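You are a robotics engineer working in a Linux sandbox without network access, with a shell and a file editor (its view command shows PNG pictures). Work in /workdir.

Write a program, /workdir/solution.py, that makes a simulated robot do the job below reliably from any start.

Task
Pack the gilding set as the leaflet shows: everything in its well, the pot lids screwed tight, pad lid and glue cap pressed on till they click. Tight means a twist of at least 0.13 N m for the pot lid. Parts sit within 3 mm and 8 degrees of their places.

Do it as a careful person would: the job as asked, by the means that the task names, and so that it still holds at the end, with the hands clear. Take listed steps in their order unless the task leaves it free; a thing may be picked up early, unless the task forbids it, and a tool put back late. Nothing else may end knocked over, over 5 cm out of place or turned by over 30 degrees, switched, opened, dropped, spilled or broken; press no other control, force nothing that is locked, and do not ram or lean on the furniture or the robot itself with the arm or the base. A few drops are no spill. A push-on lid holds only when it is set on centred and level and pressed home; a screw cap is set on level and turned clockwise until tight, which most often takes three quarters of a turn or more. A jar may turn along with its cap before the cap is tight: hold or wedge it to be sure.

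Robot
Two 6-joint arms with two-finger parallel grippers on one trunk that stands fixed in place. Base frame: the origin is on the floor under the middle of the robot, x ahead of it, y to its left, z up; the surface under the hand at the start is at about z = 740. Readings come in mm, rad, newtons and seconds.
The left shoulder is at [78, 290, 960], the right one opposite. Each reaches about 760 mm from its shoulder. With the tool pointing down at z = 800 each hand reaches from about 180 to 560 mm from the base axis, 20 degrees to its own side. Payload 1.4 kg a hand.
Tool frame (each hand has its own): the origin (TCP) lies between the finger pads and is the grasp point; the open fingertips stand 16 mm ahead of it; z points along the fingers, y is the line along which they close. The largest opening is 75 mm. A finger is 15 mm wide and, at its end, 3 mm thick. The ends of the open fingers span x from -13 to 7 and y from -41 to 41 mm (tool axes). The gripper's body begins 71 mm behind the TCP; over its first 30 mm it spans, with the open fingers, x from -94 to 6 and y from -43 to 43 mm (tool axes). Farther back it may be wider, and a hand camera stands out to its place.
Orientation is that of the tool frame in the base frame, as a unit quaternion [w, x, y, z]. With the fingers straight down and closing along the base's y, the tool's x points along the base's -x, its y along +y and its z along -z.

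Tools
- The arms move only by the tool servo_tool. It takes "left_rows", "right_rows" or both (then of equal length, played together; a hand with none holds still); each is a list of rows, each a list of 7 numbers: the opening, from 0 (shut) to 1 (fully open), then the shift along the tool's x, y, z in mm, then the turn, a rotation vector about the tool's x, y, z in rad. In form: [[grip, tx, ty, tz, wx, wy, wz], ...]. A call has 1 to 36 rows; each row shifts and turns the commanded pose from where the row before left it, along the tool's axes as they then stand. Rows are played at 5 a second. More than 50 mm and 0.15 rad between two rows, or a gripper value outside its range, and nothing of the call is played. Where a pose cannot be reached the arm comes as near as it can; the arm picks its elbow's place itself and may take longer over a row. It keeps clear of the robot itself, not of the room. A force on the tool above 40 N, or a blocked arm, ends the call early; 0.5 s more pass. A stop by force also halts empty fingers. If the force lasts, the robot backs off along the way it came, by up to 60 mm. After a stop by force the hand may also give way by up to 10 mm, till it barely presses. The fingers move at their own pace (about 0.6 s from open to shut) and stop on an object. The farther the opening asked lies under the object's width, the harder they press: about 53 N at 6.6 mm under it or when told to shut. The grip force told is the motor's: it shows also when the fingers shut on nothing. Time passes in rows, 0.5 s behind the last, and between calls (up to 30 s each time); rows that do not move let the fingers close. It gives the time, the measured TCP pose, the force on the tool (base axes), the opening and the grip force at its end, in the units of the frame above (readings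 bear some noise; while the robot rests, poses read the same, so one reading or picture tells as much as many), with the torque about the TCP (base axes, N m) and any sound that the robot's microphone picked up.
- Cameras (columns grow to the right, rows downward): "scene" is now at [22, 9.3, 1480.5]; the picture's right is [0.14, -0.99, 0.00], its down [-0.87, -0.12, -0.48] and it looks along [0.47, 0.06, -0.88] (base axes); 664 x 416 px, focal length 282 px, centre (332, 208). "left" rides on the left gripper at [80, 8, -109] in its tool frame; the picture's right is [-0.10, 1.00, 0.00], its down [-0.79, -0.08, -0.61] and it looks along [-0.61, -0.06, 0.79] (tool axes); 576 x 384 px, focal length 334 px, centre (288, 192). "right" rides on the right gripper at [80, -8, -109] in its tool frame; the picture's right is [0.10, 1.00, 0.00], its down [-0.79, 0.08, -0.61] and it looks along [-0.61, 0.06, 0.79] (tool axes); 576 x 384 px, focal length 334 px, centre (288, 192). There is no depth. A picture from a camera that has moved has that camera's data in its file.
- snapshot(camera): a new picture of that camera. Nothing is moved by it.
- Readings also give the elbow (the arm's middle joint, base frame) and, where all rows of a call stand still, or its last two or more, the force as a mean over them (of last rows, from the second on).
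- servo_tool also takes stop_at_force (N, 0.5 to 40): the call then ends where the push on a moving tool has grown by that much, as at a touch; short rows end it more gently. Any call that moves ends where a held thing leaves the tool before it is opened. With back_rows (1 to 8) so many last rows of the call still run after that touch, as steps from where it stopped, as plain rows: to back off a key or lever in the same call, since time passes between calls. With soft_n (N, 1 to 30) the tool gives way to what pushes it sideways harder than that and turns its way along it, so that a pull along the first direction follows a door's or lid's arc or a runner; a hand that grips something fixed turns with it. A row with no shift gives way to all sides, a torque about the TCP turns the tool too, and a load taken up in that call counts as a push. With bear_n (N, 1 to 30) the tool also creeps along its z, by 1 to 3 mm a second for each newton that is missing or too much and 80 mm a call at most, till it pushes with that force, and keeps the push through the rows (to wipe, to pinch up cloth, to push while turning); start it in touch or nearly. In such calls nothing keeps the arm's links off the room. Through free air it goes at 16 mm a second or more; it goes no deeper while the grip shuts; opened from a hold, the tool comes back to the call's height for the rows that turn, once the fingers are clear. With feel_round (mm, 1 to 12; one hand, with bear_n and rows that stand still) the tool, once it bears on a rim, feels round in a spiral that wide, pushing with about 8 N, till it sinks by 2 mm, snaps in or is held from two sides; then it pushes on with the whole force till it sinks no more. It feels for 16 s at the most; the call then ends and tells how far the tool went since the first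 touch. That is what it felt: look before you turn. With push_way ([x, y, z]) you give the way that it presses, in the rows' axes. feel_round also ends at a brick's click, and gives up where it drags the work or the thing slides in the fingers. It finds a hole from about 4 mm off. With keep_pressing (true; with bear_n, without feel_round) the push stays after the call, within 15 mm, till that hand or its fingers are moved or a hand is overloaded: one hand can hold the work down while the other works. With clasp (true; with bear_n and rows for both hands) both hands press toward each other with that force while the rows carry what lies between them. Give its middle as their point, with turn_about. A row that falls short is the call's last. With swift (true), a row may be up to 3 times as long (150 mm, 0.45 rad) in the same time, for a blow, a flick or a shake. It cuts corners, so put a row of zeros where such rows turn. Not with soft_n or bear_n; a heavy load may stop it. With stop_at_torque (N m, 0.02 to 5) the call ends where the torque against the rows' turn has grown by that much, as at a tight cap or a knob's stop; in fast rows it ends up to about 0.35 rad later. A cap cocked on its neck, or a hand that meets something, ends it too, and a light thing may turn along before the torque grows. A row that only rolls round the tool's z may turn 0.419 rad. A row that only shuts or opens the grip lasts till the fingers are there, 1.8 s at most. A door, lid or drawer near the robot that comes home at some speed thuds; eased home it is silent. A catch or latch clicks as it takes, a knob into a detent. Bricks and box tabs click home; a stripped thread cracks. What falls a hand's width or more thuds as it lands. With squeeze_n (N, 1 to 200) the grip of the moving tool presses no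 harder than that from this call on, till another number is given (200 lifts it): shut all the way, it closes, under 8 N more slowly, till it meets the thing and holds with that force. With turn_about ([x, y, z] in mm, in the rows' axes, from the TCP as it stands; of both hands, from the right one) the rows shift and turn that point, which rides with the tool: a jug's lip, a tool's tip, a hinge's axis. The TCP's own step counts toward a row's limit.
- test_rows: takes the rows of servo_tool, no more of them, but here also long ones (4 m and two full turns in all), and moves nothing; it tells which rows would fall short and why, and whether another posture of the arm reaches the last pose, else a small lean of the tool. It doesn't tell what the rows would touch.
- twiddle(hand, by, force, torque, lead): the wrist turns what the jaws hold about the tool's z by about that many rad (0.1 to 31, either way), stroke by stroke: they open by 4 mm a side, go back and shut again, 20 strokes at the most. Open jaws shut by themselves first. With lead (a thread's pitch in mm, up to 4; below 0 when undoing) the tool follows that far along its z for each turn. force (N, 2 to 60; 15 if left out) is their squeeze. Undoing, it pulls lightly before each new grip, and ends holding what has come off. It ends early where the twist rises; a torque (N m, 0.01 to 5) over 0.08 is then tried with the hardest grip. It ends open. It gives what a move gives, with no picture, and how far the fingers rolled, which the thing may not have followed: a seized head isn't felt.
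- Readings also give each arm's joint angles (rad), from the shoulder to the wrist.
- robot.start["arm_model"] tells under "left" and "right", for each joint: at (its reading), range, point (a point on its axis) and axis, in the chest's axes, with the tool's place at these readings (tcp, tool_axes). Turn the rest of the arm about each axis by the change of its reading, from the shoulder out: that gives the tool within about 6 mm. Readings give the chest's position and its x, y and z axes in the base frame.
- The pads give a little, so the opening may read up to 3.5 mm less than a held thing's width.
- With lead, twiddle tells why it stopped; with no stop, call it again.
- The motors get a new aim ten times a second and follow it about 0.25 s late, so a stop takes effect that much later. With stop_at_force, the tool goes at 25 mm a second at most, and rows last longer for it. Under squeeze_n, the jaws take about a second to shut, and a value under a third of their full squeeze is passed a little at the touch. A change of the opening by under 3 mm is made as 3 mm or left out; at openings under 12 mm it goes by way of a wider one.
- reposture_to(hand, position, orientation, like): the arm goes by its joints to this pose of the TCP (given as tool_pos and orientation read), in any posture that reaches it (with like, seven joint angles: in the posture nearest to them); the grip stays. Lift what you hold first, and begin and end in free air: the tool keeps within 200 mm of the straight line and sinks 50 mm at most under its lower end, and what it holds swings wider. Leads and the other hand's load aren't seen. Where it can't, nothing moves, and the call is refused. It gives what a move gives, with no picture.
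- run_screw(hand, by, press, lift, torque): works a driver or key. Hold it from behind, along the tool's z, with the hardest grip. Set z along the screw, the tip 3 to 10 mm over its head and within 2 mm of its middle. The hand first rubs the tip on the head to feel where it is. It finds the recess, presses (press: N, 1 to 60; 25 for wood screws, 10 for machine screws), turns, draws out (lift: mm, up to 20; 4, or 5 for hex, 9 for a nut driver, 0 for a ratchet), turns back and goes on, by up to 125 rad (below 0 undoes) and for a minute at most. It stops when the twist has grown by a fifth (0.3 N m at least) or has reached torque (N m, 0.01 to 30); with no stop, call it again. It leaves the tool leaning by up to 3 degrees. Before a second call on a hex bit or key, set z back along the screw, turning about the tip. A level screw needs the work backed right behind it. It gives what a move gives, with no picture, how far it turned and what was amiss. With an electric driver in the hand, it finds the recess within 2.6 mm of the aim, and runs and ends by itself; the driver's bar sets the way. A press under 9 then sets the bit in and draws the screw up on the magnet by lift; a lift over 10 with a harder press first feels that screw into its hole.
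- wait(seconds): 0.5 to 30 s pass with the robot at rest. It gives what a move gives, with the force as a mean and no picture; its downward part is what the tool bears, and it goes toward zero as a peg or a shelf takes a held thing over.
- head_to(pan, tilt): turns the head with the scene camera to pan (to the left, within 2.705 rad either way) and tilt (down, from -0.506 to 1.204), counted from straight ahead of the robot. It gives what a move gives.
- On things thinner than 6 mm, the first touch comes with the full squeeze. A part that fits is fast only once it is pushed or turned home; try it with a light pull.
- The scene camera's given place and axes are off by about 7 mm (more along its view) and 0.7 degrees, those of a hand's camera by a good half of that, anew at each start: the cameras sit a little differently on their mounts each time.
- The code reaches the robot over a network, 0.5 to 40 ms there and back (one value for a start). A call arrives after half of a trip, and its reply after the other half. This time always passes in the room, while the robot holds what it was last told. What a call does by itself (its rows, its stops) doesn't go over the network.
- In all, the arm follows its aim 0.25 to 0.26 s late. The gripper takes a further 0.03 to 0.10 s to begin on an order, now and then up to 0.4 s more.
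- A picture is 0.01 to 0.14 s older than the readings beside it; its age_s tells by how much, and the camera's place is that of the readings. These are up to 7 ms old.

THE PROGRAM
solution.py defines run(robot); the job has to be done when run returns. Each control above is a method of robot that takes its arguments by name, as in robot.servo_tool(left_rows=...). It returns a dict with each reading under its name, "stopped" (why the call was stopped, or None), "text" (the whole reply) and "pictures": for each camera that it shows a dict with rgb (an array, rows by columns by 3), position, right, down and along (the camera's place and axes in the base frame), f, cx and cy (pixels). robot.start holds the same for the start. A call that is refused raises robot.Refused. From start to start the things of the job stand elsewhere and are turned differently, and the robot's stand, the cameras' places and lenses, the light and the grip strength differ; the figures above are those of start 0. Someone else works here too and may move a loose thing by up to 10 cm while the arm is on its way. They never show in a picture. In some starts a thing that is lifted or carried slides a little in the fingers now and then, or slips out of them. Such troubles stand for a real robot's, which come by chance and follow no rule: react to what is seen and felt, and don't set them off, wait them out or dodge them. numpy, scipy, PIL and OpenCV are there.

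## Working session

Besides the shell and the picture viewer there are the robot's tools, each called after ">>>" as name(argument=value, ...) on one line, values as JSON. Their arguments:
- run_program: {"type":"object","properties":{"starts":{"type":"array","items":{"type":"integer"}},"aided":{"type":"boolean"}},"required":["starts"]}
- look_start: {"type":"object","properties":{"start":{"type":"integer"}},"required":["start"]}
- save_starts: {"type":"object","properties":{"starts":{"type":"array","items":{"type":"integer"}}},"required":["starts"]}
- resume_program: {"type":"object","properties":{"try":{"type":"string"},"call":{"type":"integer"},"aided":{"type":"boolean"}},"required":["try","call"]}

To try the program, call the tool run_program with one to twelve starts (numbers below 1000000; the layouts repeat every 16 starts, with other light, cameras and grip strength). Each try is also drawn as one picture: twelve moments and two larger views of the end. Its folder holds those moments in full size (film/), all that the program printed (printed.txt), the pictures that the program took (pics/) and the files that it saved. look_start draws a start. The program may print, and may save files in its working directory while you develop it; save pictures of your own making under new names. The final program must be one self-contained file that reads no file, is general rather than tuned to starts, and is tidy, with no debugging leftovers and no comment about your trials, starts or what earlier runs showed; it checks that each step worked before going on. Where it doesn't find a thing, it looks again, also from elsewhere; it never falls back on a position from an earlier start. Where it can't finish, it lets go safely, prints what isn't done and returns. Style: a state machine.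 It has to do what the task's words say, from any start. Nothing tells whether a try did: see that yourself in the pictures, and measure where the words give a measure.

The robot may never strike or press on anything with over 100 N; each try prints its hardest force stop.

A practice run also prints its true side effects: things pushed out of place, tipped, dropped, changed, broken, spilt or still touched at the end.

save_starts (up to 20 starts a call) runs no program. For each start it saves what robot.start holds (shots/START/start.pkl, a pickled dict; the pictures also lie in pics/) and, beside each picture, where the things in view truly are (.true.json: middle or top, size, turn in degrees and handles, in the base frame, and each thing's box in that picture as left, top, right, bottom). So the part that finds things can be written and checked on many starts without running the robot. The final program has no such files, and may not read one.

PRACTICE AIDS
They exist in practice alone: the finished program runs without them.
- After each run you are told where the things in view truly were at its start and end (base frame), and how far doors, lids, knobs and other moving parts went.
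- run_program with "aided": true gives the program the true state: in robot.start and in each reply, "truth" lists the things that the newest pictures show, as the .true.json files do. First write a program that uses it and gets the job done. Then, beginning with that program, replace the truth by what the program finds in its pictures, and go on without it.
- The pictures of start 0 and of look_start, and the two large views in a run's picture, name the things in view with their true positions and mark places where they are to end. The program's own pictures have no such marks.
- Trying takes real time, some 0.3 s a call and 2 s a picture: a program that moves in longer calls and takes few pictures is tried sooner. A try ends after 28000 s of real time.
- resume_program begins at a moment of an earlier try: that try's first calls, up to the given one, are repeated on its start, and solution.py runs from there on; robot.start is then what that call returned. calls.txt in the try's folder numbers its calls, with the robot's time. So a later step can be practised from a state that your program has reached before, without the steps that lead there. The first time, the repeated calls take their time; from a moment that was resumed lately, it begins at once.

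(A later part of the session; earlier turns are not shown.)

```bash
cd /workdir && cat src/p4_room.py src/p4b_finding.py
```

```text
# ------------------------------------------------------------------------------------------------ obstacles

CELL, MAP_CORNER, MAP_SHAPE = 2.0, np.array([-100.0, -900.0]), (650, 900)
LEAFLET_WIDTH, LEAFLET_DEPTH, LEAFLET_HEIGHT = 430.0, 153.0, 266.0
LEAFLET_PICTURES = np.array([(102.0, 24, 42), (-107, 26, 46), (-155, 112, 194)])
TABLE_RIM = 75.0
STAND_FRONT, STAND_TOP = 160.0, 893.0


def cells(points):
    return np.clip(np.round((points[..., :2] - MAP_CORNER) / CELL).astype(int), 0, np.array(MAP_SHAPE) - 1)


def pile(heights, points, height, margin=0.0):
    """Raises a height map over the convex footprint of some points."""
    ring = circle(margin, corners=8)
    hull = cv2.convexHull(cells((points[:, None] + ring).reshape(-1, 3))[:, ::-1].astype(np.int32))
    x, y, width, depth = cv2.boundingRect(hull)
    patch = cv2.fillConvexPoly(np.zeros((depth, width), np.float32), hull - [x, y], float(height))
    np.maximum(heights[y:y + depth, x:x + width], patch, out=heights[y:y + depth, x:x + width])


def widened(heights, margin):
    size = 2 * round(margin / CELL) + 1
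    return cv2.dilate(heights, cv2.getStructuringElement(cv2.MORPH_ELLIPSE, (size, size)))


def clearance(heights, poses, points):
    """How high the lowest of some points, carried by each pose, stays over a height map."""
    world = apply(poses, points)
    index = cells(world)
    return (world[..., 2] - heights[index[..., 0], index[..., 1]]).min(-1)


def hand_points(opening):
    """Points on the fingers, the gripper's body, the camera and the wrist, in the tool frame."""
    profile = [(6, z) for z in (16, 8, 0, -12, -25, -38, -50, -62)] + [
        (0, 16), (-6, 16), (-13, 8), (-21, 0), (-31, -10), (-42, -21), (-52, -29), (-63, -36), (-80, -44), (-98, -51), (-98, -64)]
    fingers = [(x, sign * (opening / 2 + outer * np.interp(z, [-50, -12, 16], [24, 8, 3])), z)
               for x, z in profile for sign in (-1, 1) for outer in (0, 1)]
    body = itertools.product(np.linspace(-96, 8, 7), np.linspace(-46, 46, 7), [-64])
    back = itertools.product([-96, 8], np.linspace(-46, 46, 5), [-85, -108])
    camera = [(x, y, z) for x, z in ((28, -116), (48, -116), (66, -116), (85, -105), (104, -120), (88, -138)) for y in (-26, -9, 9, 26)]
    wrist = [point + [-44, 0, z] for point in circle(42, corners=10) for z in (-130, -180)]
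    return np.array([*fingers, *body, *back, *camera, *wrist], float)


def patches(view, colour):
    """Convex outlines of the patches of one colour, the largest first."""
    mask = ((view.maps[colour] > 0.6) * view.open).astype(np.uint8)
    mask = cv2.morphologyEx(mask, cv2.MORPH_CLOSE, np.ones((5, 5), np.uint8))
    hulls = [cv2.convexHull(contour).astype(np.float32)
             for contour in cv2.findContours(mask, cv2.RETR_EXTERNAL, cv2.CHAIN_APPROX_SIMPLE)[0]]
    return sorted((hull for hull in hulls if cv2.contourArea(hull) > 4), key=cv2.contourArea, reverse=True)


def centroid(hull):
    moments = cv2.moments(hull)
    return np.array([moments["m10"], moments["m01"]]) / moments["m00"] if moments["m00"] > 1 else hull[:, 0].mean(0)


def find_leaflet(view, tray):
    """The middle of the leaflet's foot (y to the back), from its three dark pictures, or None."""
    spots = np.array([centroid(hull) for hull in patches(view, "purple")[1:4]])
    if len(spots) < 3:
        return None
    fit = least_squares(lambda p: (view.project(apply(upright(*p[:2], TABLE_TOP, p[2]), LEAFLET_PICTURES)) - spots).ravel(),
                        [*place_of(tray, (0, 200, 0))[:2], heading(tray)], x_scale=[200, 200, 1])
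    return upright(*fit.x[:2], TABLE_TOP, fit.x[2]) if abs(fit.fun).max() < 5 else None


class Room:
    """The fixed things: table, board, tray, leaflet and the robot's own posts."""

    def __init__(self, tray, leaflet):
        self.tray = tray
        self.board = tray @ shift(*BOARD_CENTRE, BOARD_TOP - TRAY_TOP)
        self.leaflet = self.board @ shift(0, BOARD_SIZE[1] / 2 + 40, TABLE_TOP - BOARD_TOP) if leaflet is None else leaflet
        self.heights = np.zeros(MAP_SHAPE, np.float32)
        pile(self.heights, apply(self.board, rectangle(1700, 900) + [0, 450 - BOARD_SIZE[1] / 2 - TABLE_RIM, 0]), TABLE_TOP)
        pile(self.heights, apply(self.board, rectangle(*BOARD_SIZE)), BOARD_TOP)
        for corner in rectangle(TRAY_SIZE[0] - 16, TRAY_SIZE[1] - 16):
            pile(self.heights, apply(tray, rectangle(34, 34) + corner), BOARD_TOP + 7)
        pile(self.heights, apply(tray, rectangle(*TRAY_SIZE)), TRAY_TOP)
        for back in np.arange(0, LEAFLET_DEPTH, 4):
            strip = rectangle(LEAFLET_WIDTH, LEAFLET_DEPTH - back) + [0, (LEAFLET_DEPTH + back) / 2, 0]
            pile(self.heights, apply(self.leaflet, strip), TABLE_TOP + (back + 4) * LEAFLET_HEIGHT / LEAFLET_DEPTH, 8)
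        for post in (SHOULDER, SHOULDER * [1, -1, 1], np.zeros(3)):
            pile(self.heights, circle(70) + post, 1050)

    def ground(self, point):
        """Height of the table, the board or the tray under a point."""
        if (abs(place_of(inv(self.tray), point)[:2]) < np.array(TRAY_SIZE) / 2).all():
            return TRAY_TOP
        return BOARD_TOP if (abs(place_of(inv(self.board), point)[:2]) < np.array(BOARD_SIZE) / 2).all() else TABLE_TOP

    def supports(self, point):
        """Planes on which a part near a point may rest: the ground, and slopes down from the board's edge."""
        local = place_of(inv(self.board), point)
        planes = [shift(z=height) for height in {self.ground(point + corner) for corner in rectangle(16, 16)}]
        for quarter in range(4):
            edge = spin(2, quarter * np.pi / 2) @ shift(x=BOARD_SIZE[quarter % 2] / 2)
            beyond, along, _ = place_of(inv(edge), local)
            if -8 < beyond < 26 and abs(along) < BOARD_SIZE[1 - quarter % 2] / 2 + 15:
                planes += [self.board @ edge @ spin(1, slope) for slope in (0.3, 0.5)]
        return planes

    def bears(self, part):
        """Whether a part that stands level could do so here, given the board's edge."""
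        inside = (np.array(BOARD_SIZE) / 2 - abs(apply(inv(self.board), [part.middle, *part.corners])[:, :2])).min(1)
        return inside[0] > -3 if part.corners[:, 2].min() > (TABLE_TOP + BOARD_TOP) / 2 else inside.max() < 4

    def in_the_open(self, point, eye):
        """Whether a point lies over the table, within the arms' reach, and is not behind the leaflet."""
        ray = np.linspace(point + 25 * UP, eye, 40)[:20]
        return (self.heights[tuple(cells(point))] >= TABLE_TOP and point[0] > STAND_FRONT
                and np.hypot(point[0] - SHOULDER[0], abs(point[1]) - SHOULDER[1]) < 760
                and clearance(self.heights, np.eye(4), ray) > 0)


# ------------------------------------------------------------------------------------------- finding the parts

LEVEL, SLOPING, ANY_TILT = 0.012, 0.08, 0.25
PLAUSIBLE, CERTAIN = 0.55, 0.92


@dataclass(eq=False)
class Sighting(Part):
    """A part as fitted to a picture.  A rating of 1 is as good as its kind usually gets; evidence counts edges."""
    rating: float = 0.0
    evidence: float = 0.0
    tilt: float = LEVEL


def resting(kind, poses):
    poses = np.array(poses).reshape(-1, 4, 4)
    poses[:, 2, 3] = -apply(poses, kind.body.corners)[..., 2].min(1)
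    return poses


def postures(kind):
    """How a part can stand, and how it can lie, on a level plane, with every turn that looks different."""
    turns = spin(2, np.arange(24) * np.pi / 12)
    standing = turns[:24 // (4 if kind.symmetry == 1 else kind.symmetry)]
    lying = turns[:{"lid": 0, "pad": 0, "pad lid": 0, "sponge": 12, "cap": 12}.get(kind.name, 24)] @ spin(0, np.pi / 2)
    return resting(kind, standing), resting(kind, lying)


POSTURES = {name: postures(kind) for name, kind in KINDS.items()}
USUAL_SHARE = {"gold pot": 0.55, "magenta pot": 0.66, "blue pot": 0.66, "green pot": 0.66, "brush": 0.7, "dropper": 0.7, "star": 0.75}


def inner_pixels(hull):
    """Pixels spread over a convex outline."""
    corners = hull[np.linspace(0, len(hull) - 1, 10).astype(int), 0]
    middle = centroid(hull)
    return np.vstack([middle + (corners - middle) * share for share in (0.45, 0.8)])


def sight(view, kind, pose, tilt=LEVEL, reach=3.0, hidden_by=(), floor=0.0):
    """Fits a part to a picture, from a guess that may be off by `reach` mm.  Edges below `floor` do not show."""
    def outline_in(view, pose):
        outline = in_sight(kind.outline(view, pose), pose, view, hidden_by)
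        return outline.where(apply(pose, outline.points)[:, 2] > floor)

    pixels = np.clip(reach * view.focal / norm(pose[:3, 3] - view.pose[:3, 3]), 2.5, 16)
    fit = fit_pose([view], pose, outline_in, (pixels, max(pixels / 2, 2), 1.7, 1.5),
                   [reach, reach, 1 + 20 * tilt, tilt, tilt, 0.2], pivot=kind.middle)
    colour = 1.0
    if kind.colour != "clear":
        colour = 0.55 + 0.45 * min(sample(view.maps[kind.colour], inner_pixels(kind.patch_in(view, fit.pose))).mean() / 0.3, 1)
    rating = colour * fit.count / (fit.count / max(fit.share, 0.01) + 8) / USUAL_SHARE.get(kind.name, 0.85)
    return Sighting(kind, fit.pose, rating, rating * fit.count ** 0.5, tilt)


def slide_to(view, pose, plane, point, pixel):
    """The pose slid along a plane till a point of it shows at a pixel."""
    eye, ray, anchor = view.pose[:3, 3], view.rays(pixel), place_of(pose, point)
    return shift(*eye + ray * ((anchor - eye) @ plane[:3, 2]) / (ray @ plane[:3, 2]) - anchor) @ pose


def scan(view, kind, plane, posture, pixel):
    """The place on a plane, near a pixel, where a part in some posture best meets the edges and its colour."""
    centre = kind.patch.mean(0)
    pose = slide_to(view, plane @ posture, plane, centre, pixel)
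    outline = kind.outline(view, pose)
    points = apply(pose, outline.points)
    pixels = view.project(points)
    along = view.project(points + 0.2 * outline.tangents @ pose[:3, :3].T) - pixels
    directions = np.round(np.arctan2(along[:, 0], -along[:, 1]) * 8 / np.pi).astype(int) % 8
    span = 18 * view.focal / norm(pose[:3, 3] - view.pose[:3, 3])
    steps = np.round(np.linspace(-span, span, 25)).astype(int)

    def window(pixels):
        x, y = np.round(pixels).astype(int).T[..., None, None]
        return np.clip(y + steps[:, None], 0, view.rgb.shape[0] - 1), np.clip(x + steps, 0, view.rgb.shape[1] - 1)

    score = view.edge_maps[(directions[:, None, None], *window(pixels))].mean(0)
    if kind.colour != "clear":
        score *= 0.3 + view.maps[kind.colour][window(inner_pixels(kind.patch_in(view, pose)))].mean(0)
    row, column = np.unravel_index(score.argmax(), score.shape)
    return score.max(), slide_to(view, pose, plane, centre, pixel + steps[[column, row]])


def clear_lid_spots(room, view):
    """Pixels at which thin bright lines form a square of the pad lid's size."""
    pale = cv2.GaussianBlur(view.rgb.min(2), (0, 0), 0.8)
    lines = np.clip(pale / (cv2.medianBlur(np.clip(pale, 0, 255).astype(np.uint8), 9) + 10.0) - 0.96, 0, 0.12)
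    x, y = np.meshgrid(*[np.arange(-240, 240, 1.25)] * 2)
    points = np.stack([x, y, np.full(x.shape, 11.5)], -1) + view.on_level(view.centre * [1, 0.6], BOARD_TOP)
    plan = sample((lines * cv2.erode(view.open, np.ones((7, 7)))).astype(np.float32), view.project(points))
    best = np.zeros(plan.shape, np.float32)
    for turn in np.arange(12) * np.pi / 24:
        sides = []
        for quarter in range(4):
            side = apply(spin(2, turn + quarter * np.pi / 2), [(17, -14, 0), (17, 14, 0)])[:, :2] / 1.25 + 20
            stroke = cv2.line(np.zeros((41, 41), np.float32), *(side * 16).astype(int), 1.0, 2, cv2.LINE_8, 4)
            sides.append(cv2.filter2D(plan, -1, stroke / stroke.sum()))
        best = np.maximum(best, np.sort(sides, axis=0)[:2].mean(0))
    rows, columns = np.nonzero((best == cv2.dilate(best, np.ones((25, 25)))) & (best > 0.008))
    spots = [points[rows[i], columns[i]] for i in np.argsort(-best[rows, columns])]
    return [view.project(spot) for spot in spots if room.in_the_open(spot, view.pose[:3, 3])][:8]


def weighed(room, sighting):
    """The sighting, rated down if it has the part rest in an unusual or impossible way."""
    weight = {LEVEL: 1.0, SLOPING: 0.97, ANY_TILT: 0.85}[sighting.tilt]
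    weight *= 0.85 if lean(sighting.pose) > 1 and sighting.kind.name != "cap" else 1
    weight *= 0.8 if sighting.tilt == LEVEL and not room.bears(sighting) else 1
    return Sighting(sighting.kind, sighting.pose, weight * sighting.rating, weight * sighting.evidence, sighting.tilt)


def best_sighting(room, view, kind, pixel):
    """The best fit of one kind near a pixel."""
    standing, lying = POSTURES[kind.name]
    planes = room.supports(view.on_level(pixel, BOARD_TOP + kind.patch[:, 2].mean()))
    fits = []
    for postures in (standing, lying):
        if fits and kind.name != "cap" and max(fit.rating for fit in fits) > CERTAIN:
            break
        for plane in (plane for plane in planes if postures is standing or not lean(plane)):
            guesses = sorted((scan(view, kind, plane, posture, pixel) for posture in postures), key=lambda guess: -guess[0])
            for _, pose in guesses[:2]:
                fit = sight(view, kind, pose, SLOPING if lean(plane) else LEVEL)
                fits.append(weighed(room, fit))
                if kind.symmetry == 1 and fit.rating > 0.3:
                    fits += [weighed(room, sight(view, kind, fit.pose @ spin(2, quarter * np.pi / 2), fit.tilt, 1.5))
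                             for quarter in (1, 2, 3)]
    return max(fits, key=lambda fit: fit.evidence)


def spot_parts(room, view, kinds, known, wanted=lambda spot: True):
    """Sightings of some kinds at the wanted spots, leaving out what the known parts account for."""
    eye, sightings = view.pose[:3, 3], []
    for colour in sorted({kind.colour for kind in kinds}, key=lambda colour: (colour == "clear", colour)):
        if colour == "clear":
            seeds = [(pixel, None) for pixel in clear_lid_spots(room, view)]
        else:
            seeds = [(centroid(patch), patch) for patch in patches(view, colour)[:40]]
        for pixel, patch in seeds:
            spot = view.on_level(pixel, BOARD_TOP + 12)
            if not (wanted(spot) and room.in_the_open(spot, eye)):
                continue
            for kind in (kind for kind in kinds if kind.colour == colour):
                usual = cv2.contourArea(kind.patch_in(view, shift(*spot - 12 * UP))) + 20
                settled = known + [sighting for sighting in sightings if sighting.rating > CERTAIN]
                if ((patch is None or 0.15 < cv2.contourArea(patch) / usual < 2.6)
                        and not any(part.covers(eye, view.rays(pixel)) for part in settled)):
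                    sightings.append(best_sighting(room, view, kind, pixel))
    return sightings


def sort_out(sightings, known=()):
    """The best sightings that neither overlap nor make more parts of a kind than the set has."""
    parts = list(known)
    for sighting in sorted(sightings, key=lambda sighting: -sighting.rating):
        if (sighting.rating > PLAUSIBLE and all(norm(sighting.middle - part.middle) > 23 for part in parts)
                and sum(part.kind is sighting.kind for part in parts) < COUNTS[sighting.kind.name]):
            parts.append(sighting)
    return parts[len(known):]
```

```bash
cd /workdir && cat src/p5_arm.py src/p6_planning.py
```

```text
# ------------------------------------------------------------------------------------------------- the arms

FULL_OPENING = 75.0
NO_PUSH = np.zeros(6)
NO_LOAD = np.zeros((0, 3))
TRAY_COLOUR = np.array([135.0, 92.0, 167.0])
HAND_CORNERS = np.array([*itertools.product([-96, 8], [-60, 60], [-57, -95]), *itertools.product([108], [-28, 28], [-98, -140]),
                         (0, -40, 16), (0, 40, 16), (-44, 0, -166)], float)
ARCH = np.array([0, -1.0, 0, 1.0, 0, 0])  # the joints' way of raising the hand without tilting it
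HEADROOM = 12.0


class Mishap(Exception):
    """Something did not go as it should."""


def reach_margin(side, poses):
    """How far reported poses lie inside the arm's reach and ranges and off the robot's body; 1 is a safe distance."""
    joints, spare = solve_joints(side, poses)
    inside = np.minimum(joints - JOINT_RANGE[:, 0], JOINT_RANGE[:, 1] - joints).min(-1)
    corners = apply(poses, HAND_CORNERS)
    stand = np.maximum(corners[..., 0] - STAND_FRONT, corners[..., 2] - STAND_TOP).min(-1)
    mast = norm(corners[..., :2], axis=-1).min(-1)
    beside = apply(inv(link_frames(side, joints)[1]) @ poses, HAND_CORNERS)
    beside[..., 2] -= np.clip(beside[..., 2], 0, UPPER_ARM)
    upper_arm = norm(beside, axis=-1).min(-1)
    return np.min([spare / 10, inside / 0.07, (stand - 6) / 8, (mast - 80) / 10, (upper_arm - 70) / 12], axis=0)


def white_balance(view):
    return TRAY_COLOUR / np.median(view.rgb[bright_purple(view)], axis=0)


def wrench(force=(0, 0, 0), torque=(0, 0, 0)):
    return np.array([*force, *torque], float)


class Arm:
    """One arm with its gripper and camera; all poses given to it are true poses in the world."""

    def __init__(self, robot, hand):
        self.robot, self.hand, self.side = robot, hand, SIDES[hand]
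        self.errors = ArmErrors(self.side)
        self.mount = nominal_mount(self.side)
        self.balance = np.ones(3)
        self.play = np.zeros(6)   # on which side of its backlash each joint lies
        self.drift = np.zeros(6)  # what the latest look at the tray adds to the learnt errors
        self.lag = np.zeros(6)    # by how much the joints trail their command in free air
        self.pushing = False
        self.read(robot.start)
        self.command = self.reported
        self.grip = min(self.opening, FULL_OPENING)
        self.reported_mount = inv(self.reported) @ camera_pose(robot.start["pictures"][hand])

    def read(self, reply):
        w, x, y, z = reply[f"{self.hand}_orientation"]
        self.reported = frame(Rotation.from_quat([x, y, z, w]).as_matrix(), reply[f"{self.hand}_tool_pos"])
        self.opening = reply[f"{self.hand}_grip_width"]
        self.torque = np.array(reply[f"{self.hand}_wrist_torque"])

    @property
    def pose(self):
        return nudged(self.errors.true_pose(self.reported, self.play), self.drift)

    def to_reported(self, pose):
        return self.errors.reported_pose(nudged(pose, -self.drift), self.play)

    def margin(self, poses):
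        return reach_margin(self.side, poses @ inv(self.errors.true_pose(poses)) @ poses)

    def joints(self, reported):
        return solve_joints(self.side, np.asarray(reported))[0]

    def follow(self, commands, pace=45.0, rest=0, **options):
        """Plays rows through the commanded poses, `pace` mm a row at most, and returns the last reply."""
        path = [self.command]
        for command in commands:
            path += between(path[-1], command, pace, min(pace / 120, 0.14))
        turns = np.diff(self.joints(path), axis=0)
        path += path[-1:] * rest
        steps = inv(path[:-1]) @ np.array(path[1:])
        grip = np.full(len(steps), self.grip / FULL_OPENING)
        rows = np.column_stack([grip, steps[:, :3, 3], rotation_vector(steps)]).round(6).tolist()
        before = self.joints(self.reported)
        for first in range(0, len(rows), 36):
            reply = self.robot.servo_tool(**{f"{self.hand}_rows": rows[first:first + 36]}, **options)
            trouble = reply["stopped"] or ("out of reach" in reply["text"] and "a pose was out of reach")
            if trouble:
                break
        self.read(reply)
        self.command = self.reported if trouble else path[-1]
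        turns[-1] += self.joints(self.reported) - before - turns.sum(0)
        for turn in turns:
            self.play = np.clip(self.play + turn / 0.002, -1, 1)
        if trouble and not ("stop_at_torque" in options and "torque" in trouble):
            raise Mishap(trouble)
        return reply

    def move(self, target, pace=15.0):
        """Goes straight to a pose through free air."""
        if not self.pushing:
            self.lag = self.joints(self.command) - self.joints(self.reported)
        self.push([(pose, NO_PUSH) for pose in between(self.pose, target, pace, min(pace / 120, 0.14))], pace=1.2 * pace)
        self.pushing = False

    def push(self, stages, point=(0, 0, 0), pace=10.0, rest=1, **options):
        """Goes through (pose, wrench) stages, bending the soft joints so that a point of the tool gives the wrench."""
        joints = self.joints(self.to_reported(np.array([pose for pose, _ in stages])))
        bends = [joint_torques(self.side, angles, point, load) / JOINT_STIFFNESS for angles, (_, load) in zip(joints, stages)]
        self.pushing = True
        return self.follow(link_frames(self.side, joints + self.lag + bends)[-1], pace, rest, **options)

    def settle(self, target, tolerance=1.0, tries=4):
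        """Corrects the tool's pose till it is near the target."""
        for _ in range(tries):
            error = gap(self.pose, target)
            if norm(error[:2]) < tolerance and abs(error[2]) < 1.5 * tolerance and norm(error[3:]) < 0.012 * tolerance:
                break
            self.move(nudged(self.pose, 0.8 * error), pace=8)
        if norm(gap(self.pose, target)[:3]) > tolerance + 6:
            raise Mishap("the hand does not get to its place")

    def outer_points(self, load):
        return np.vstack([hand_points(self.opening), hand_points(self.grip), load])

    def hover(self, pose, heights, load=NO_LOAD, least=10.0):
        """The lowest pose over a given one from which the hand can travel on."""
        poses = np.array([raised(pose, height) for height in np.arange(least, 130, 4)])
        return poses[np.argmax(clearance(widened(heights, 12), poses, self.outer_points(load)) > HEADROOM + 2)]

    def arch(self, start, end, heights, load):
        """Joint angles along a way that rises just enough to clear the height map, or None."""
        line, lifts = np.linspace(start, end, 60), np.arange(0, 0.65, 0.025)
        poses = link_frames(self.side, np.clip(line[:, None] + lifts[:, None] * ARCH, *(JOINT_RANGE + [0.02, -0.02]).T))[-1]
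        free = clearance(widened(heights, 12), self.errors.true_pose(poses), self.outer_points(load)) > HEADROOM
        free &= reach_margin(self.side, poses) > 0
        needed = maximum_filter1d(free.argmax(1), 9)
        if not free[np.arange(60), needed].all():
            return None
        lift = np.max(lifts[needed] - 0.012 * abs(np.arange(60) - np.arange(60)[:, None]), axis=1)
        top = np.clip(line + lift[:, None] * ARCH, *(JOINT_RANGE + [0.02, -0.02]).T)
        return np.vstack([np.linspace(start, top[0], 20), top, np.linspace(top[-1], end, 20)])

    def travel(self, target, heights, load=NO_LOAD, pace=36.0):
        """Goes joint by joint to a pose, clear of the height map with the hand and its load."""
        self.drift, self.pushing = np.zeros(6), False
        start, end = self.joints([self.command, self.to_reported(target)])
        ways = [self.arch(start, end, heights, load)]
        if ways[0] is None:
            middle = [(start[0] + end[0]) / 2, 0.2, 1.6, 1.2, np.pi / 2, (start[5] + end[5]) / 2]
            ways = [self.arch(start, middle, heights, load), self.arch(middle, end, heights, load)]
        if any(way is None for way in ways):
            raise Mishap("no clear way")
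        joints = np.vstack(ways)
        path = link_frames(self.side, joints)[-1]
        steps = gap(path[:-1], path[1:])
        run = np.append(0, np.cumsum(np.maximum(norm(steps[:, :3], axis=1) / pace, norm(steps[:, 3:], axis=1) / 0.13)))
        share = np.linspace(0, 1, int(1.3 * run[-1]) + 3)[1:]
        marks = run[-1] * (share - 0.3 * np.sin(2 * np.pi * share) / (2 * np.pi))
        self.follow(link_frames(self.side, np.column_stack([np.interp(marks, run, angles) for angles in joints.T]))[-1], rest=1)
        if norm(gap(self.pose, target)[:3]) > 30:
            self.command = self.reported
            raise Mishap("the hand did not arrive")

    def set_grip(self, opening, squeeze=200):
        self.grip = float(np.clip(opening, 0, FULL_OPENING))
        self.follow([self.command], rest=3 if squeeze < 200 else 1, squeeze_n=squeeze)

    def snapshot(self):
        picture = self.robot.snapshot(camera=self.hand)["pictures"][self.hand]
        self.reported = camera_pose(picture) @ inv(self.reported_mount)
        self.last_picture = picture
        return picture

    def look(self):
        return self.view_of(self.snapshot())

    def view_of(self, picture):
        return View(picture, self.pose @ self.mount, self.balance, gripper_cover(picture, self.side, self.mount, self.opening))

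    def usable(self, poses, heights):
        """Those of the poses that the hand can travel to."""
        poses = poses[clearance(widened(heights, 12), poses, hand_points(FULL_OPENING)) > HEADROOM + 4]
        return poses[self.margin(poses) > 2]

    def viewpoints(self, target, distance, heights, dip=0.3):
        """Tool poses from which the camera sees a point `dip` beyond its picture's middle."""
        yaw, pitch, bank = np.meshgrid(np.radians(np.arange(-180, 180, 15)), np.radians(np.arange(-40, 31, 10)),
                                       np.radians([-15, 0, 15]))
        poses = spin(2, yaw.ravel()) @ spin(1, pitch.ravel()) @ spin(0, bank.ravel()) @ FINGERS_DOWN
        poses[:, :3, 3] = target - place_of(poses, place_of(self.mount, distance * unit(np.array([0, -dip, 1]))))
        return self.usable(poses, heights)

    def coverage(self, poses, points):
        """How well the camera would show each point from each tool pose, with the fingers shut (0 to 1)."""
        picture = self.last_picture
        free = (~gripper_cover(picture, self.side, self.mount, 0)).astype(np.float32)
        free = cv2.erode(free, np.ones((61, 61)), borderValue=0)
        cameras = poses @ self.mount
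        local = apply(inv(cameras), points)
        pixels = local[..., :2] / np.maximum(local[..., 2:], 5) * picture["f"] + [picture["cx"], picture["cy"]]
        distance = norm(local, axis=-1)
        slant = np.arccos((cameras[:, None, 2, 3] - points[:, 2]) / distance)
        shown = free[np.clip(pixels[..., 1], 0, free.shape[0] - 1).astype(int), np.clip(pixels[..., 0], 0, free.shape[1] - 1).astype(int)]
        return shown * ramp(distance, 500, 310) * (0.4 + 0.6 * ramp(slant, 0.25, 0.5)) * ramp(slant, 1.15, 0.9)


# ---------------------------------------------------------------------------------------------------- planning

YAWS = spin(2, np.arange(24) * np.pi / 12)
PITCHES = np.radians([-68, -60, -52, -45, -38, -30, -20, -10, 0, 10, 20, 30, 38, 45, 52, 60, 68])
REACH_IN, LET_GO = 15.0, 7.0  # how much wider than a part the fingers open
TRANSFER_COST = 2.5


def pad_depth(kind):
    """How far along the tool's z a part is held."""
    return 13.0 if kind.name == "cap" else 11.0


def grip_pose(kind, pitch, height):
    """The tool in a part's frame, closing along y, with the lowest corner of its fingertips at a height."""
    depth = pad_depth(kind)
    return shift(z=height + (16 - depth) * np.cos(pitch) + 6 * abs(np.sin(pitch))) @ spin(1, pitch) @ FINGERS_DOWN @ shift(z=-depth)


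def squared_up(part):
    """A round part's pose, turned about its axis till its x is level; any other part's pose as it is."""
    if part.kind.symmetry != ROUND or lean(part.pose) < 0.1:
        return part.pose
    axis = part.pose[:3, 2]
    level = unit(np.cross(UP, axis))
    return frame(np.array([level, np.cross(axis, level), axis]).T, part.pose[:3, 3])


@dataclass
class Transfer:
    """One carry: the arm, its pose in the part's frame, and where the part is put."""
    arm: Arm
    grasp: np.ndarray
    target: np.ndarray
    final: bool


class Planner:
    """Finds the cheapest chain of carries that takes a part to its goal, setting it down between them if need be."""

    def __init__(self, arms, room, heights, part, random, whim):
        self.arms, self.room, self.part, self.random, self.whim = arms, room, part, random, whim
        self.heights, self.roomy = heights, widened(heights, 6)
        kind = part.kind
        self.styles = np.array([grip_pose(kind, pitch, height) for height in kind.grip_heights for pitch in PITCHES])
        self.style_costs = np.repeat(np.arange(len(kind.grip_heights)) * 0.4, len(PITCHES))
        self.faces = np.arange(0, 24, {ROUND: 1, 2: 12}.get(kind.symmetry, 6))

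    def costs(self, poses, opening, least=0.5):
        """What it costs each arm to hold the part at tool poses; endless where it can't."""
        points = hand_points(opening)
        clear = clearance(self.heights, poses, points) > least
        chosen = poses[clear]
        common = (np.arccos(-chosen[:, 2, 2]) / 0.7) ** 2 + 1.5 * ramp(clearance(self.roomy, chosen, points), least, least - 4)
        costs = np.full((len(self.arms),) + clear.shape, np.inf)
        for index, arm in enumerate(self.arms):
            if len(chosen):
                margin = np.minimum(arm.margin(chosen), arm.margin(raised(chosen, 50)))
                costs[index][clear] = np.where(margin > 1, common + 1.5 * ramp(margin, 3.5, 1), np.inf)
        return costs + self.whim * self.random.random(costs.shape)

    def free_spots(self):
        """Places on the board where the part can be set down."""
        around = widened(self.heights, 44)
        spots = [place_of(self.room.board, (u, v, 0)) for v in (-120, -85, -20, 45, 110) for u in np.arange(-330, 331, 30)]
        spots = [spot for spot in spots if around[tuple(cells(spot))] <= BOARD_TOP]
        wishes = itertools.product((360, 430), (-260, -170, -60, 40, 140, 250))
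        chosen = {int(np.argmin([norm(spot[:2] - wish) for spot in spots])) for wish in wishes if spots}
        return np.array([upright(*spots[index], heading(self.room.tray)) for index in chosen]).reshape(-1, 4, 4)

    def plan(self, goal):
        """The first carry of the cheapest chain, or None."""
        kind, faces = self.part.kind, self.faces
        turned_faces = (np.arange(24)[:, None] + faces) % 24
        grasps = YAWS[faces, None] @ self.styles
        picks = self.costs(squared_up(self.part) @ grasps, kind.width + REACH_IN) + self.style_costs     # arm, face, style
        allowed = np.arange(0, 24, 24 // kind.symmetry)
        at_goal = 1.5 * self.costs(goal @ YAWS[:, None] @ self.styles, kind.width + LET_GO, 0.3)[:, turned_faces[allowed]]
        direct = picks[:, None] + at_goal                                                                  # arm, turn, face, style
        arm, turn, face, style = np.unravel_index(direct.argmin(), direct.shape)
        best = Transfer(self.arms[arm], grasps[face, style], goal @ YAWS[allowed[turn]], True)
        spots = self.free_spots() if direct.min() > picks.min() + at_goal.min() + TRANSFER_COST or not np.isfinite(direct.min()) else ()
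        if len(spots):
            at_spots = self.costs(spots[:, None, None] @ YAWS[:, None] @ self.styles, kind.width + REACH_IN)[:, :, turned_faces]
            onward = at_goal.min(1)
            for _ in range(2):
                from_spots = (at_spots + (onward + self.style_costs)[:, None, None]).min((0, 3, 4)) + TRANSFER_COST
                by_spots = at_spots + from_spots[:, :, None, None]                                        # arm, spot, turn, face, style
                onward = np.minimum(onward, by_spots.min((1, 2)))
            chains = picks[:, None, None] + by_spots
            if chains.min() < direct.min():
                arm, spot, turn, face, style = np.unravel_index(chains.argmin(), chains.shape)
                return Transfer(self.arms[arm], grasps[face, style], spots[spot] @ YAWS[turn], False)
        return best if np.isfinite(direct.min()) else None


def plan_strokes(arms, heights, lid):
    """The arm, and its poses from the start to the end of the best clockwise stroke about a lid, or None."""
    kind, best = KINDS["lid"], None
    turns = np.radians(np.arange(400, -400, -10))
    for arm, pitch in itertools.product(arms, np.radians([0, -10, -20, -30, -38])):
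        poses = lid @ spin(2, turns) @ grip_pose(kind, pitch, 4.5)
        good = (arm.margin(poses) > 1.3) & (clearance(heights, poses, hand_points(kind.width + 12)) > 0.5)
        good[1:] &= abs(np.diff(arm.joints(poses), axis=0)).max(1) < 0.6
        for fine, run in itertools.groupby(range(len(turns)), good.__getitem__):
            run = list(run)
            rating = min(len(run), 17) + 6 * pitch + 0.02 * len(run)
            if fine and len(run) > 3 and (best is None or rating > best[0]):
                spare = max(len(run) - 17, 0) // 2
                best = rating, arm, poses[run[spare:spare + 17]]
    return best and best[1:]
```

```bash
cd /workdir && cat src/p7_bench.py dev/rec.py dev/x_s2.py dev/data.py dev/ov.py dev/build.py dev/mont.py
```

```text
# ------------------------------------------------------------------------------------------------- the bench

TALLEST_PART = 66.0


class Bench:
    """What is known of the room and the parts, and the ways of looking at them."""

    def __init__(self, robot):
        self.robot = robot
        self.arms = [Arm(robot, hand) for hand in SIDES]
        self.unparked = list(self.arms)
        self.room = None
        self.parts = []
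        self.random = np.random.default_rng(0)

    def heights(self, but=()):
        """The height map of the room and the parts; while parts are unknown, they may be anywhere."""
        if self.room is None:
            return np.full(MAP_SHAPE, BOARD_TOP + TALLEST_PART, np.float32)
        heights = self.room.heights.copy()
        for part in self.parts:
            if part not in but:
                pile(heights, part.corners, part.corners[:, 2].max(), 1.5)
        return heights

    def blind_heights(self):
        return np.maximum(self.heights(), BOARD_TOP + TALLEST_PART)

    def use(self, arm):
        """Makes room for one arm, or for none, by parking the others."""
        for other in [other for other in self.unparked if other is not arm]:
            other.travel(shift(270, 480 * other.side, 1000) @ FINGERS_DOWN, self.heights())
            self.unparked.remove(other)
        self.unparked = [arm] if arm else []
        return arm

    def find_room(self, pan, tilt):
        """Looks for the tray and the leaflet with the head's camera."""
        self.use(None)
        self.robot.head_to(pan=pan, tilt=tilt)
        picture = self.robot.snapshot(camera="scene")["pictures"]["scene"]
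        view = View(picture, camera_pose(picture))
        seen = find_tray(view)
        if seen is None:
            return False
        tray = upright(*seen[:2, 3], TRAY_TOP, heading(seen))
        leaflet = find_leaflet(View(picture, tray @ inv(seen) @ view.pose, white_balance(view)), tray)
        self.room = Room(tray, leaflet)
        return leaflet is not None

    def place_camera(self, arm, view, outline, reaches, spread, enough):
        """Corrects a view's pose by the fixed edges in it; tells whether enough of them were found."""
        tray = self.room.tray
        outline = in_sight(outline, tray, view, self.parts)
        fit = fit_pose([view], tray, lambda *_: outline, reaches, spread, pivot=place_of(inv(tray), arm.pose[:3, 3]))
        if fit.share < 0.6 or fit.count < enough:
            return False
        view.pose = tray @ inv(fit.pose) @ view.pose
        return True

    def calibrate(self, arm):
        """Measures the hand camera's mount, its colours and the arm's errors; returns the views of the tray."""
        heights = self.blind_heights() + 15
        poses = np.concatenate([self.use(arm).viewpoints(place_of(self.room.tray, (u, v, 0)), 250, heights + 10, 0.2)
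                                for u in (-70, 0, 70) for v in (-20, 30)])
        joints = arm.joints(poses)
        order = [np.argmin(norm(joints - joints.mean(0), axis=1))]
        arm.travel(poses[order[0]], heights)
        shots = []
        for opening in (25, 50, FULL_OPENING):
            arm.set_grip(opening)
            shots.append((arm.snapshot(), arm.opening))
        arm.mount, share = measure_mount(arm.side, shots)
        arm.balance = white_balance(arm.view_of(shots[-1][0]))
        views = []
        while len(views) < 9 and len(order) < 15:
            arm.travel(poses[order[-1]], heights)
            view, rough = arm.look(), len(views) < 4
            if rough:
                view.pose = aim_at_tray(view, self.room.tray)
            reaches, spread = ((16, 10, 6, 3, 2, 1.5), [15] * 3 + [0.05] * 3) if rough else ((10, 6, 3, 2, 1.5), [3] * 3 + [0.01] * 3)
            if self.place_camera(arm, view, TRAY_OUTLINE, reaches, spread, 120):
                arm.errors.learn(arm.reported, arm.play, view.pose @ inv(arm.mount))
                views.append(view)
            order.append(np.argmax(norm((joints[:, None] - joints[order]) * [2, 2, 2, 1, 1, 0.6], axis=2).min(1)))
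        return views

    def label_colours(self, views):
        """The colour of the label at each pot's well."""
        labels = apply(self.room.tray, [(u + along, LABEL_ROW, 0) for u in POT_WELLS for along in (-7, 0, 7)])
        votes = np.array([sum(sample(view.maps[colour] * view.open, view.project(labels)) for view in views).reshape(4, 3).sum(1)
                          for colour in POT_COLOURS])
        order = max(itertools.permutations(range(4)), key=lambda order: votes[order, range(4)].sum())
        return [POT_COLOURS[index] for index in order]

    def look(self, arm, with_board=True):
        """A new view from a hand, its pose and the arm's corrected by the tray and the board."""
        view = arm.look()
        outline = TRAY_OUTLINE
        if with_board:
            outline = Outline.join([outline, board_outline(place_of(inv(self.room.tray), view.pose[:3, 3]))])
        view.placed = self.place_camera(arm, view, outline, (12, 6, 3, 2, 1.5), [2] * 3 + [0.007] * 3, 25 if with_board else 50)
        if view.placed:
            arm.drift = gap(arm.errors.true_pose(arm.reported, arm.play), view.pose @ inv(arm.mount))
        return view

    def missing_kinds(self, parts):
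        return [kind for name, kind in KINDS.items() if sum(part.kind is kind for part in parts) < COUNTS[name]]

    def survey(self, arm, points, most, on_tray):
        """Looks at some points of the table from several sides and returns the parts that it sights there anew."""
        heights = self.blind_heights()
        low, high = points.min(0) - [230, 170, 0], points.max(0) + [40, 170, 0]
        x, y, z, yaw, pitch, bank = self.random.uniform([*low[:2], 840, -2.6, -0.6, -0.3], [*high[:2], 1010, 2.6, 0.6, 0.3], (5000, 6)).T
        poses = spin(2, yaw) @ spin(1, pitch) @ spin(0, bank) @ FINGERS_DOWN
        poses[:, :3, 3] = np.column_stack([x, y, z])
        poses = self.use(arm).usable(poses, heights)
        coverage, need, sightings = arm.coverage(poses, points), np.ones(len(points)), []
        arm.set_grip(0)
        for _ in range(most if len(poses) else 0):
            best = np.argmax(coverage @ need)
            need *= 1 - 0.7 * coverage[best]
            arm.travel(poses[best], heights)
            known = self.parts + [sighting for sighting in sort_out(sightings, self.parts) if sighting.rating > CERTAIN]
            sightings += spot_parts(self.room, self.look(arm), self.missing_kinds(known), known,
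                                    lambda spot: on_tray or self.room.ground(spot) < TRAY_TOP)
            if not self.missing_kinds(self.parts + [sighting for sighting in sort_out(sightings, self.parts) if sighting.rating > CERTAIN]):
                break
        return sightings

    def table_points(self, arm):
        """Points over the half of the table that is on an arm's side."""
        points = np.array([place_of(self.room.board, (-arm.side * u, v, 0)) for u in range(-20, 500, 30) for v in range(-215, 260, 30)])
        return np.array([point for point in points if self.room.in_the_open(point, point + 500 * UP)])

    def go_and_see(self, part, slant, avoid=(), along=None):
        """Looks at a part from close by, at a slant, from a side not yet tried and along an axis if one is given."""
        heights, choices = self.heights(), []
        for arm, distance in itertools.product(self.arms, (185, 250)):
            poses = arm.viewpoints(part.middle, distance, heights, 0.25)
            eyes = (poses @ arm.mount)[:, :3, 3]
            ways = unit(eyes - part.middle)
            sight_lines = np.linspace(part.middle + 45 * ways, eyes, 20, axis=1)
            costs = (3 * abs(np.arccos(ways[:, 2]) - slant) + abs(poses[:, 2, 1]) + (distance > 200) + 0.4 * (arm not in self.unparked)
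                     + 2 * (clearance(widened(heights, 10), np.eye(4), sight_lines) < 12) + abs(part.middle[1] - 300 * arm.side) / 400
                     + sum(2 * ramp(ways @ way, 0.75, 1) for way in avoid))
            if along is not None:
                costs += 3 * (1 - abs(ways @ along))
            choices += zip(costs, itertools.repeat(arm), poses)
        if not choices:
            raise Mishap(f"the {part.kind.name} can't be looked at")
        _, arm, pose = min(choices, key=lambda choice: choice[0])
        self.use(arm).grip = FULL_OPENING
        arm.travel(pose, heights)
        return self.look(arm)

    def others(self, part):
        return [other for other in self.parts if other is not part and 5 < norm(other.middle - part.middle) < 160]

    def follow_part(self, view, part, reach, tilt):
        """Fits a known part to a new view."""
        floor = TRAY_TOP if self.room.ground(part.middle) == TRAY_TOP else 0
        starts = [part.pose] + [shift(*offset) @ part.pose for offset in circle(0.6 * reach, corners=4 if reach > 3 else 0)]
        return max((sight(view, part.kind, pose, tilt, min(reach, 4), self.others(part), floor) for pose in starts),
                   key=lambda sighting: sighting.evidence)

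    def find_again(self, view, part):
        """The best sighting of a part near its known place, or else anywhere in the view."""
        others = [other for other in self.parts if other is not part]
        sloping = 0.1 < lean(part.pose) < 1.3
        sightings = [weighed(self.room, self.follow_part(view, part, 6, SLOPING if sloping else LEVEL))]
        sightings += spot_parts(self.room, view, [part.kind], others, lambda spot: norm(spot - part.middle) < 170)
        sightings = [sighting for sighting in sightings if all(norm(sighting.middle - other.middle) > 20 for other in others)]
        if not sightings:
            return None
        best = max(sightings, key=lambda sighting: sighting.evidence)
        loose = weighed(self.room, self.follow_part(view, best, 3, ANY_TILT)) if best.rating < CERTAIN else best
        best = max(best, loose, key=lambda sighting: sighting.evidence)
        return best if best.rating > PLAUSIBLE else None


# ---- development recorder
import pickle, time
np.set_printoptions(precision=2, suppress=True, linewidth=200)
_LOG = open("log.txt", "w"); _REC = open("rec.pkl", "wb")
def log(*a):
    print(*a, file=_LOG); _LOG.flush()
def rec(**k):
    pickle.dump(k, _REC); _REC.flush()
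def fmt(v): return np.array2string(np.asarray(v) * [1, 1, 1, 57.3, 57.3, 57.3])
class Spy:
    def __init__(s, robot): s._r = robot; s.start = robot.start; s.n = 0; s.t = 0; s.truth = robot.start.get("truth"); s.last = robot.start
    def __getattr__(s, name):
        f = getattr(s._r, name)
        if name == "Refused": return f
        def call(**k):
            r = f(**k); s.n += 1; s.t = r.get("time_s", s.t)
            if r.get("truth") is not None and name == "snapshot": s.truth = r["truth"]
            if name != "snapshot":
                s.last = r
                extra = [l for l in r["text"].split("\n") if not l.startswith(("time_s", "left_", "right_", "chest", "head pan", "left joints allow", "right joints allow", "truth"))]
                if extra or r.get("stopped"): log(f"  [{s.n} {s.t}] {name}", {a: b for a, b in k.items() if "rows" not in a}, "STOP:", r.get("stopped"), "|", " / ".join(extra)[:400])
            else:
                p = r["pictures"][k["camera"]]
                rec(kind="pic", n=s.n, cam=k["camera"], meta={a: b for a, b in p.items() if a != "rgb"}, truth=r.get("truth"))
            return r
        return call
VIEWS = []
_look = Arm.look
def _rec_look(self):
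    v = _look(self); v.n = self.robot.n; VIEWS.append(v.n)
    rec(kind="view", n=v.n, hand=self.hand, pose=v.pose, mount=self.mount, opening=self.opening, balance=self.balance, reported=self.reported, play=self.play.copy())
    return v
Arm.look = _rec_look
_follow = Arm.follow
def _rec_follow(self, commands, *a, **k):
    c0, r0 = self.command, self.reported; r = _follow(self, commands, *a, **k)
    rec(kind="move", F=r[self.hand + "_ft_force"], T=r[self.hand + "_wrist_torque"], n=self.robot.n, hand=self.hand, c0=self.joints(c0), r0=self.joints(r0), c1=self.joints(self.command), r1=self.joints(self.reported), path=self.joints(np.array(commands)), pace=a[0] if a else k.get("pace"), pushing=self.pushing, stopped=r["stopped"])
    return r
Arm.follow = _rec_follow
def run(robot):
    robot = Spy(robot); b = Bench(robot)
    log("room", b.find_room(0.1, 1.0), b.room.tray[:3, 3]); rec(kind="room", tray=b.room.tray, leaflet=b.room.leaflet, start_truth=robot.start.get("truth"))
    S = []; V = []
    for arm in b.arms:
        t = time.time(); v = b.calibrate(arm); V += v; log("cal", len(v), time.time() - t)
        n = robot.n; t = time.time(); S += b.survey(arm, b.table_points(arm), 7, False); log("survey", time.time() - t)
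        rec(kind="survey", n=[k for k in VIEWS if k > n])
    log(b.label_colours(V))
    b.parts = sort_out(S); log([(p.kind.name, round(p.rating, 2)) for p in b.parts], "missing", [k.name for k in b.missing_kinds(b.parts)])
    for p in sorted(b.parts, key=lambda p: -p.middle[1]):
        try:
            t = time.time(); v = b.go_and_see(p, .95, along=p.pose[:3, 2]) if p.kind.name == "cap" else b.go_and_see(p, .6)
            s = b.find_again(v, p); rec(kind="inspect", n=v.n, name=p.kind.name, before=p.pose, after=s and s.pose, rating=s and s.rating, cam=v.pose)
            if s: p.pose = s.pose
            log("inspect", p.kind.name, v.n, v.placed, s and round(s.rating, 2), round(time.time() - t, 1))
        except Mishap as e: log("MISHAP", p.kind.name, e)
    b.use(None)
    pickle.dump(dict(tray=b.room.tray, leaflet=b.room.leaflet, parts=[(p.kind.name, p.pose) for p in b.parts], arms=[dict(weights=a.errors.weights, samples=a.errors.samples, mount=a.mount, balance=a.balance) for a in b.arms]), open("state.pkl", "wb"))
import pickle,cv2,numpy as np,json,glob
import prog
from prog import *
np.set_printoptions(precision=2,suppress=True,linewidth=200)
def load(run):
    R=[]; f=open(f'/workdir/runs/{run}/rec.pkl','rb')
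    while True:
        try: R.append(pickle.load(f))
        except Exception: break
    return R
class Run:
    def __init__(s,run):
        s.run=run; s.R=load(run); s.pics={r['n']:r for r in s.R if r['kind']=='pic'}; s.views={r['n']:r for r in s.R if r['kind']=='view'}
        import os
        fs=sorted((f for f in glob.glob(f'/workdir/runs/{run}/pics/*.png') if not os.path.basename(f).startswith('000_')),key=lambda f:int(os.path.basename(f).split('_')[0])); s.files=dict(zip(sorted(s.pics),fs[len(fs)-len(s.pics):]))
        rm=[r for r in s.R if r['kind']=='room']
        if rm: s.rm=rm[0]; s.room=Room(s.rm['tray'],s.rm['leaflet'])
    def picture(s,n):
        r=s.pics[n]; return dict(r['meta'],rgb=cv2.imread(s.files[n])[...,::-1].copy())
    def view(s,n):
        p=s.picture(n)
        if s.pics[n]['cam']=='scene': v=View(p,s.rm['scene_error']@camera_pose(p),s.rm['scene_balance'])
        else:
            r=s.views[n]; v=View(p,r['pose'],r['balance'],gripper_cover(p,SIDES[r['hand']],r['mount'],r['opening']))
        v.n=n; return v
    def survey(s): return [n for r in s.R if r['kind']=='survey' for n in r['n']]
    def truth(s):
        T={}
        for tr in [s.rm.get('start_truth') or []]+[r['truth'] or [] for r in s.pics.values()]:
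            for t in tr: T[t['name'],tuple(t['centre'])]=t
        c=[t for t in T.values() if 'insert' in t['name']]
        if c: c=np.array(c[0]['centre'][:2])
        else: c=np.round((s.room.tray[:2,3]-[32,0])/50)*50+[32,0]
        W=s.room.tray@inv(upright(*c,768,-np.pi/2))
        return [dict(t,world=place_of(W,t['centre']),wyaw=np.radians(t['yaw'])+heading(W)) for t in T.values() if 'gilding' not in t['name']]
from data import *
from mont import *
NAMES={'pot lid':'lid','set sponge':'sponge','felt glue pad':'pad','glue pad lid':'pad lid','new star stamp':'star','new heart stamp':'heart','stubby dusting brush':'brush','tacky glue dropper':'dropper','dropper cap':'cap',**{f'{c} flake pot':f'{c} pot' for c in('magenta','gold','blue','green')}}
def overlay(v,kind,pose,px=288,show=True,half=None):
    c=v.project(place_of(pose,(0,0,kind.size[2]/2))); d=norm(v.pose[:3,3]-pose[:3,3])
    r=int((half or (norm(kind.size)*.55))*v.focal/d); k=px/(2*r)
    M=np.array([[-k,0,px/2+k*c[0]],[0,-k,px/2+k*c[1]]]); im=cv2.warpAffine(np.clip(v.rgb,0,255).astype(np.uint8),M,(px,px),flags=cv2.INTER_CUBIC)
    if show:
        o=kind.outline(v,pose)
        if len(o.points):
          t,n,w,seen=match_edges(v,pose,o,1.5); P=v.project(apply(pose,o.points))
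          for p,q,ww,s in zip(P,t,w,seen):
            a=M@[*p,1]; cv2.circle(im,(int(a[0]*4),int(a[1]*4)),4,(90,90,255) if not s else (0,255,0) if ww>.5 and norm(p-q)<1 else (255,0,0),-1,cv2.LINE_AA,2)
    return im
def truth_poses(t,kind):
    c=t.get('world',t['centre']); y=t.get('wyaw',np.radians(t['yaw']))
    if t['tilt']<3: return [upright(*c,y+k*np.pi/2)@shift(z=-kind.size[2]/2) for k in range(4 if kind.symmetry<4 else 1)]
    P=[]
    for a in np.arange(0,6.28,.2618 if t['tilt']>60 else np.pi/2):
        if t['tilt']>60: P.append(upright(*c,a)@spin(1,np.radians(t['tilt']))@shift(z=-kind.size[2]/2))
        else: P.append(upright(*c,a)@spin(1,np.radians(t['tilt']))@spin(2,y-a)@shift(z=-kind.size[2]/2))
    return P
class Crop(View):
    def __init__(s,o):
        s.rgb=o['rgb'].astype(np.float32); s.pose=o['pose']; s.focal=o['f']; s.centre=o['centre']; s.open=o['open'].astype(np.float32)
        s.maps=colour_maps(s.rgb,o['level'])
import glob,sys
src=''.join(open(f).read() for f in sorted(glob.glob('/workdir/src/p*.py')))
open('/workdir/dev/prog.py','w').write(src)
if len(sys.argv)>1:
    extra='' if sys.argv[1]=='final' else open('/workdir/dev/rec.py').read()+''.join(open(f).read() for f in sys.argv[1:] if f!='dev')
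    open('/workdir/solution.py','w').write(src+extra)
import cv2,numpy as np
def mont(ims,n,path='/workdir/v/a.png',rgb=True):
    ims=list(ims); 
    H=max(i.shape[0] for i in ims); W=max(i.shape[1] for i in ims)
    ims=[np.pad(i,((0,H-i.shape[0]),(0,W-i.shape[1]),(0,0))) for i in ims]
    while len(ims)%n: ims.append(np.zeros_like(ims[0]))
    M=np.vstack([np.hstack(ims[i:i+n]) for i in range(0,len(ims),n)])
    cv2.imwrite(path,M[...,::-1] if rgb else M)
def up(im,k): return cv2.resize(np.ascontiguousarray(im),None,fx=k,fy=k,interpolation=cv2.INTER_CUBIC)
```

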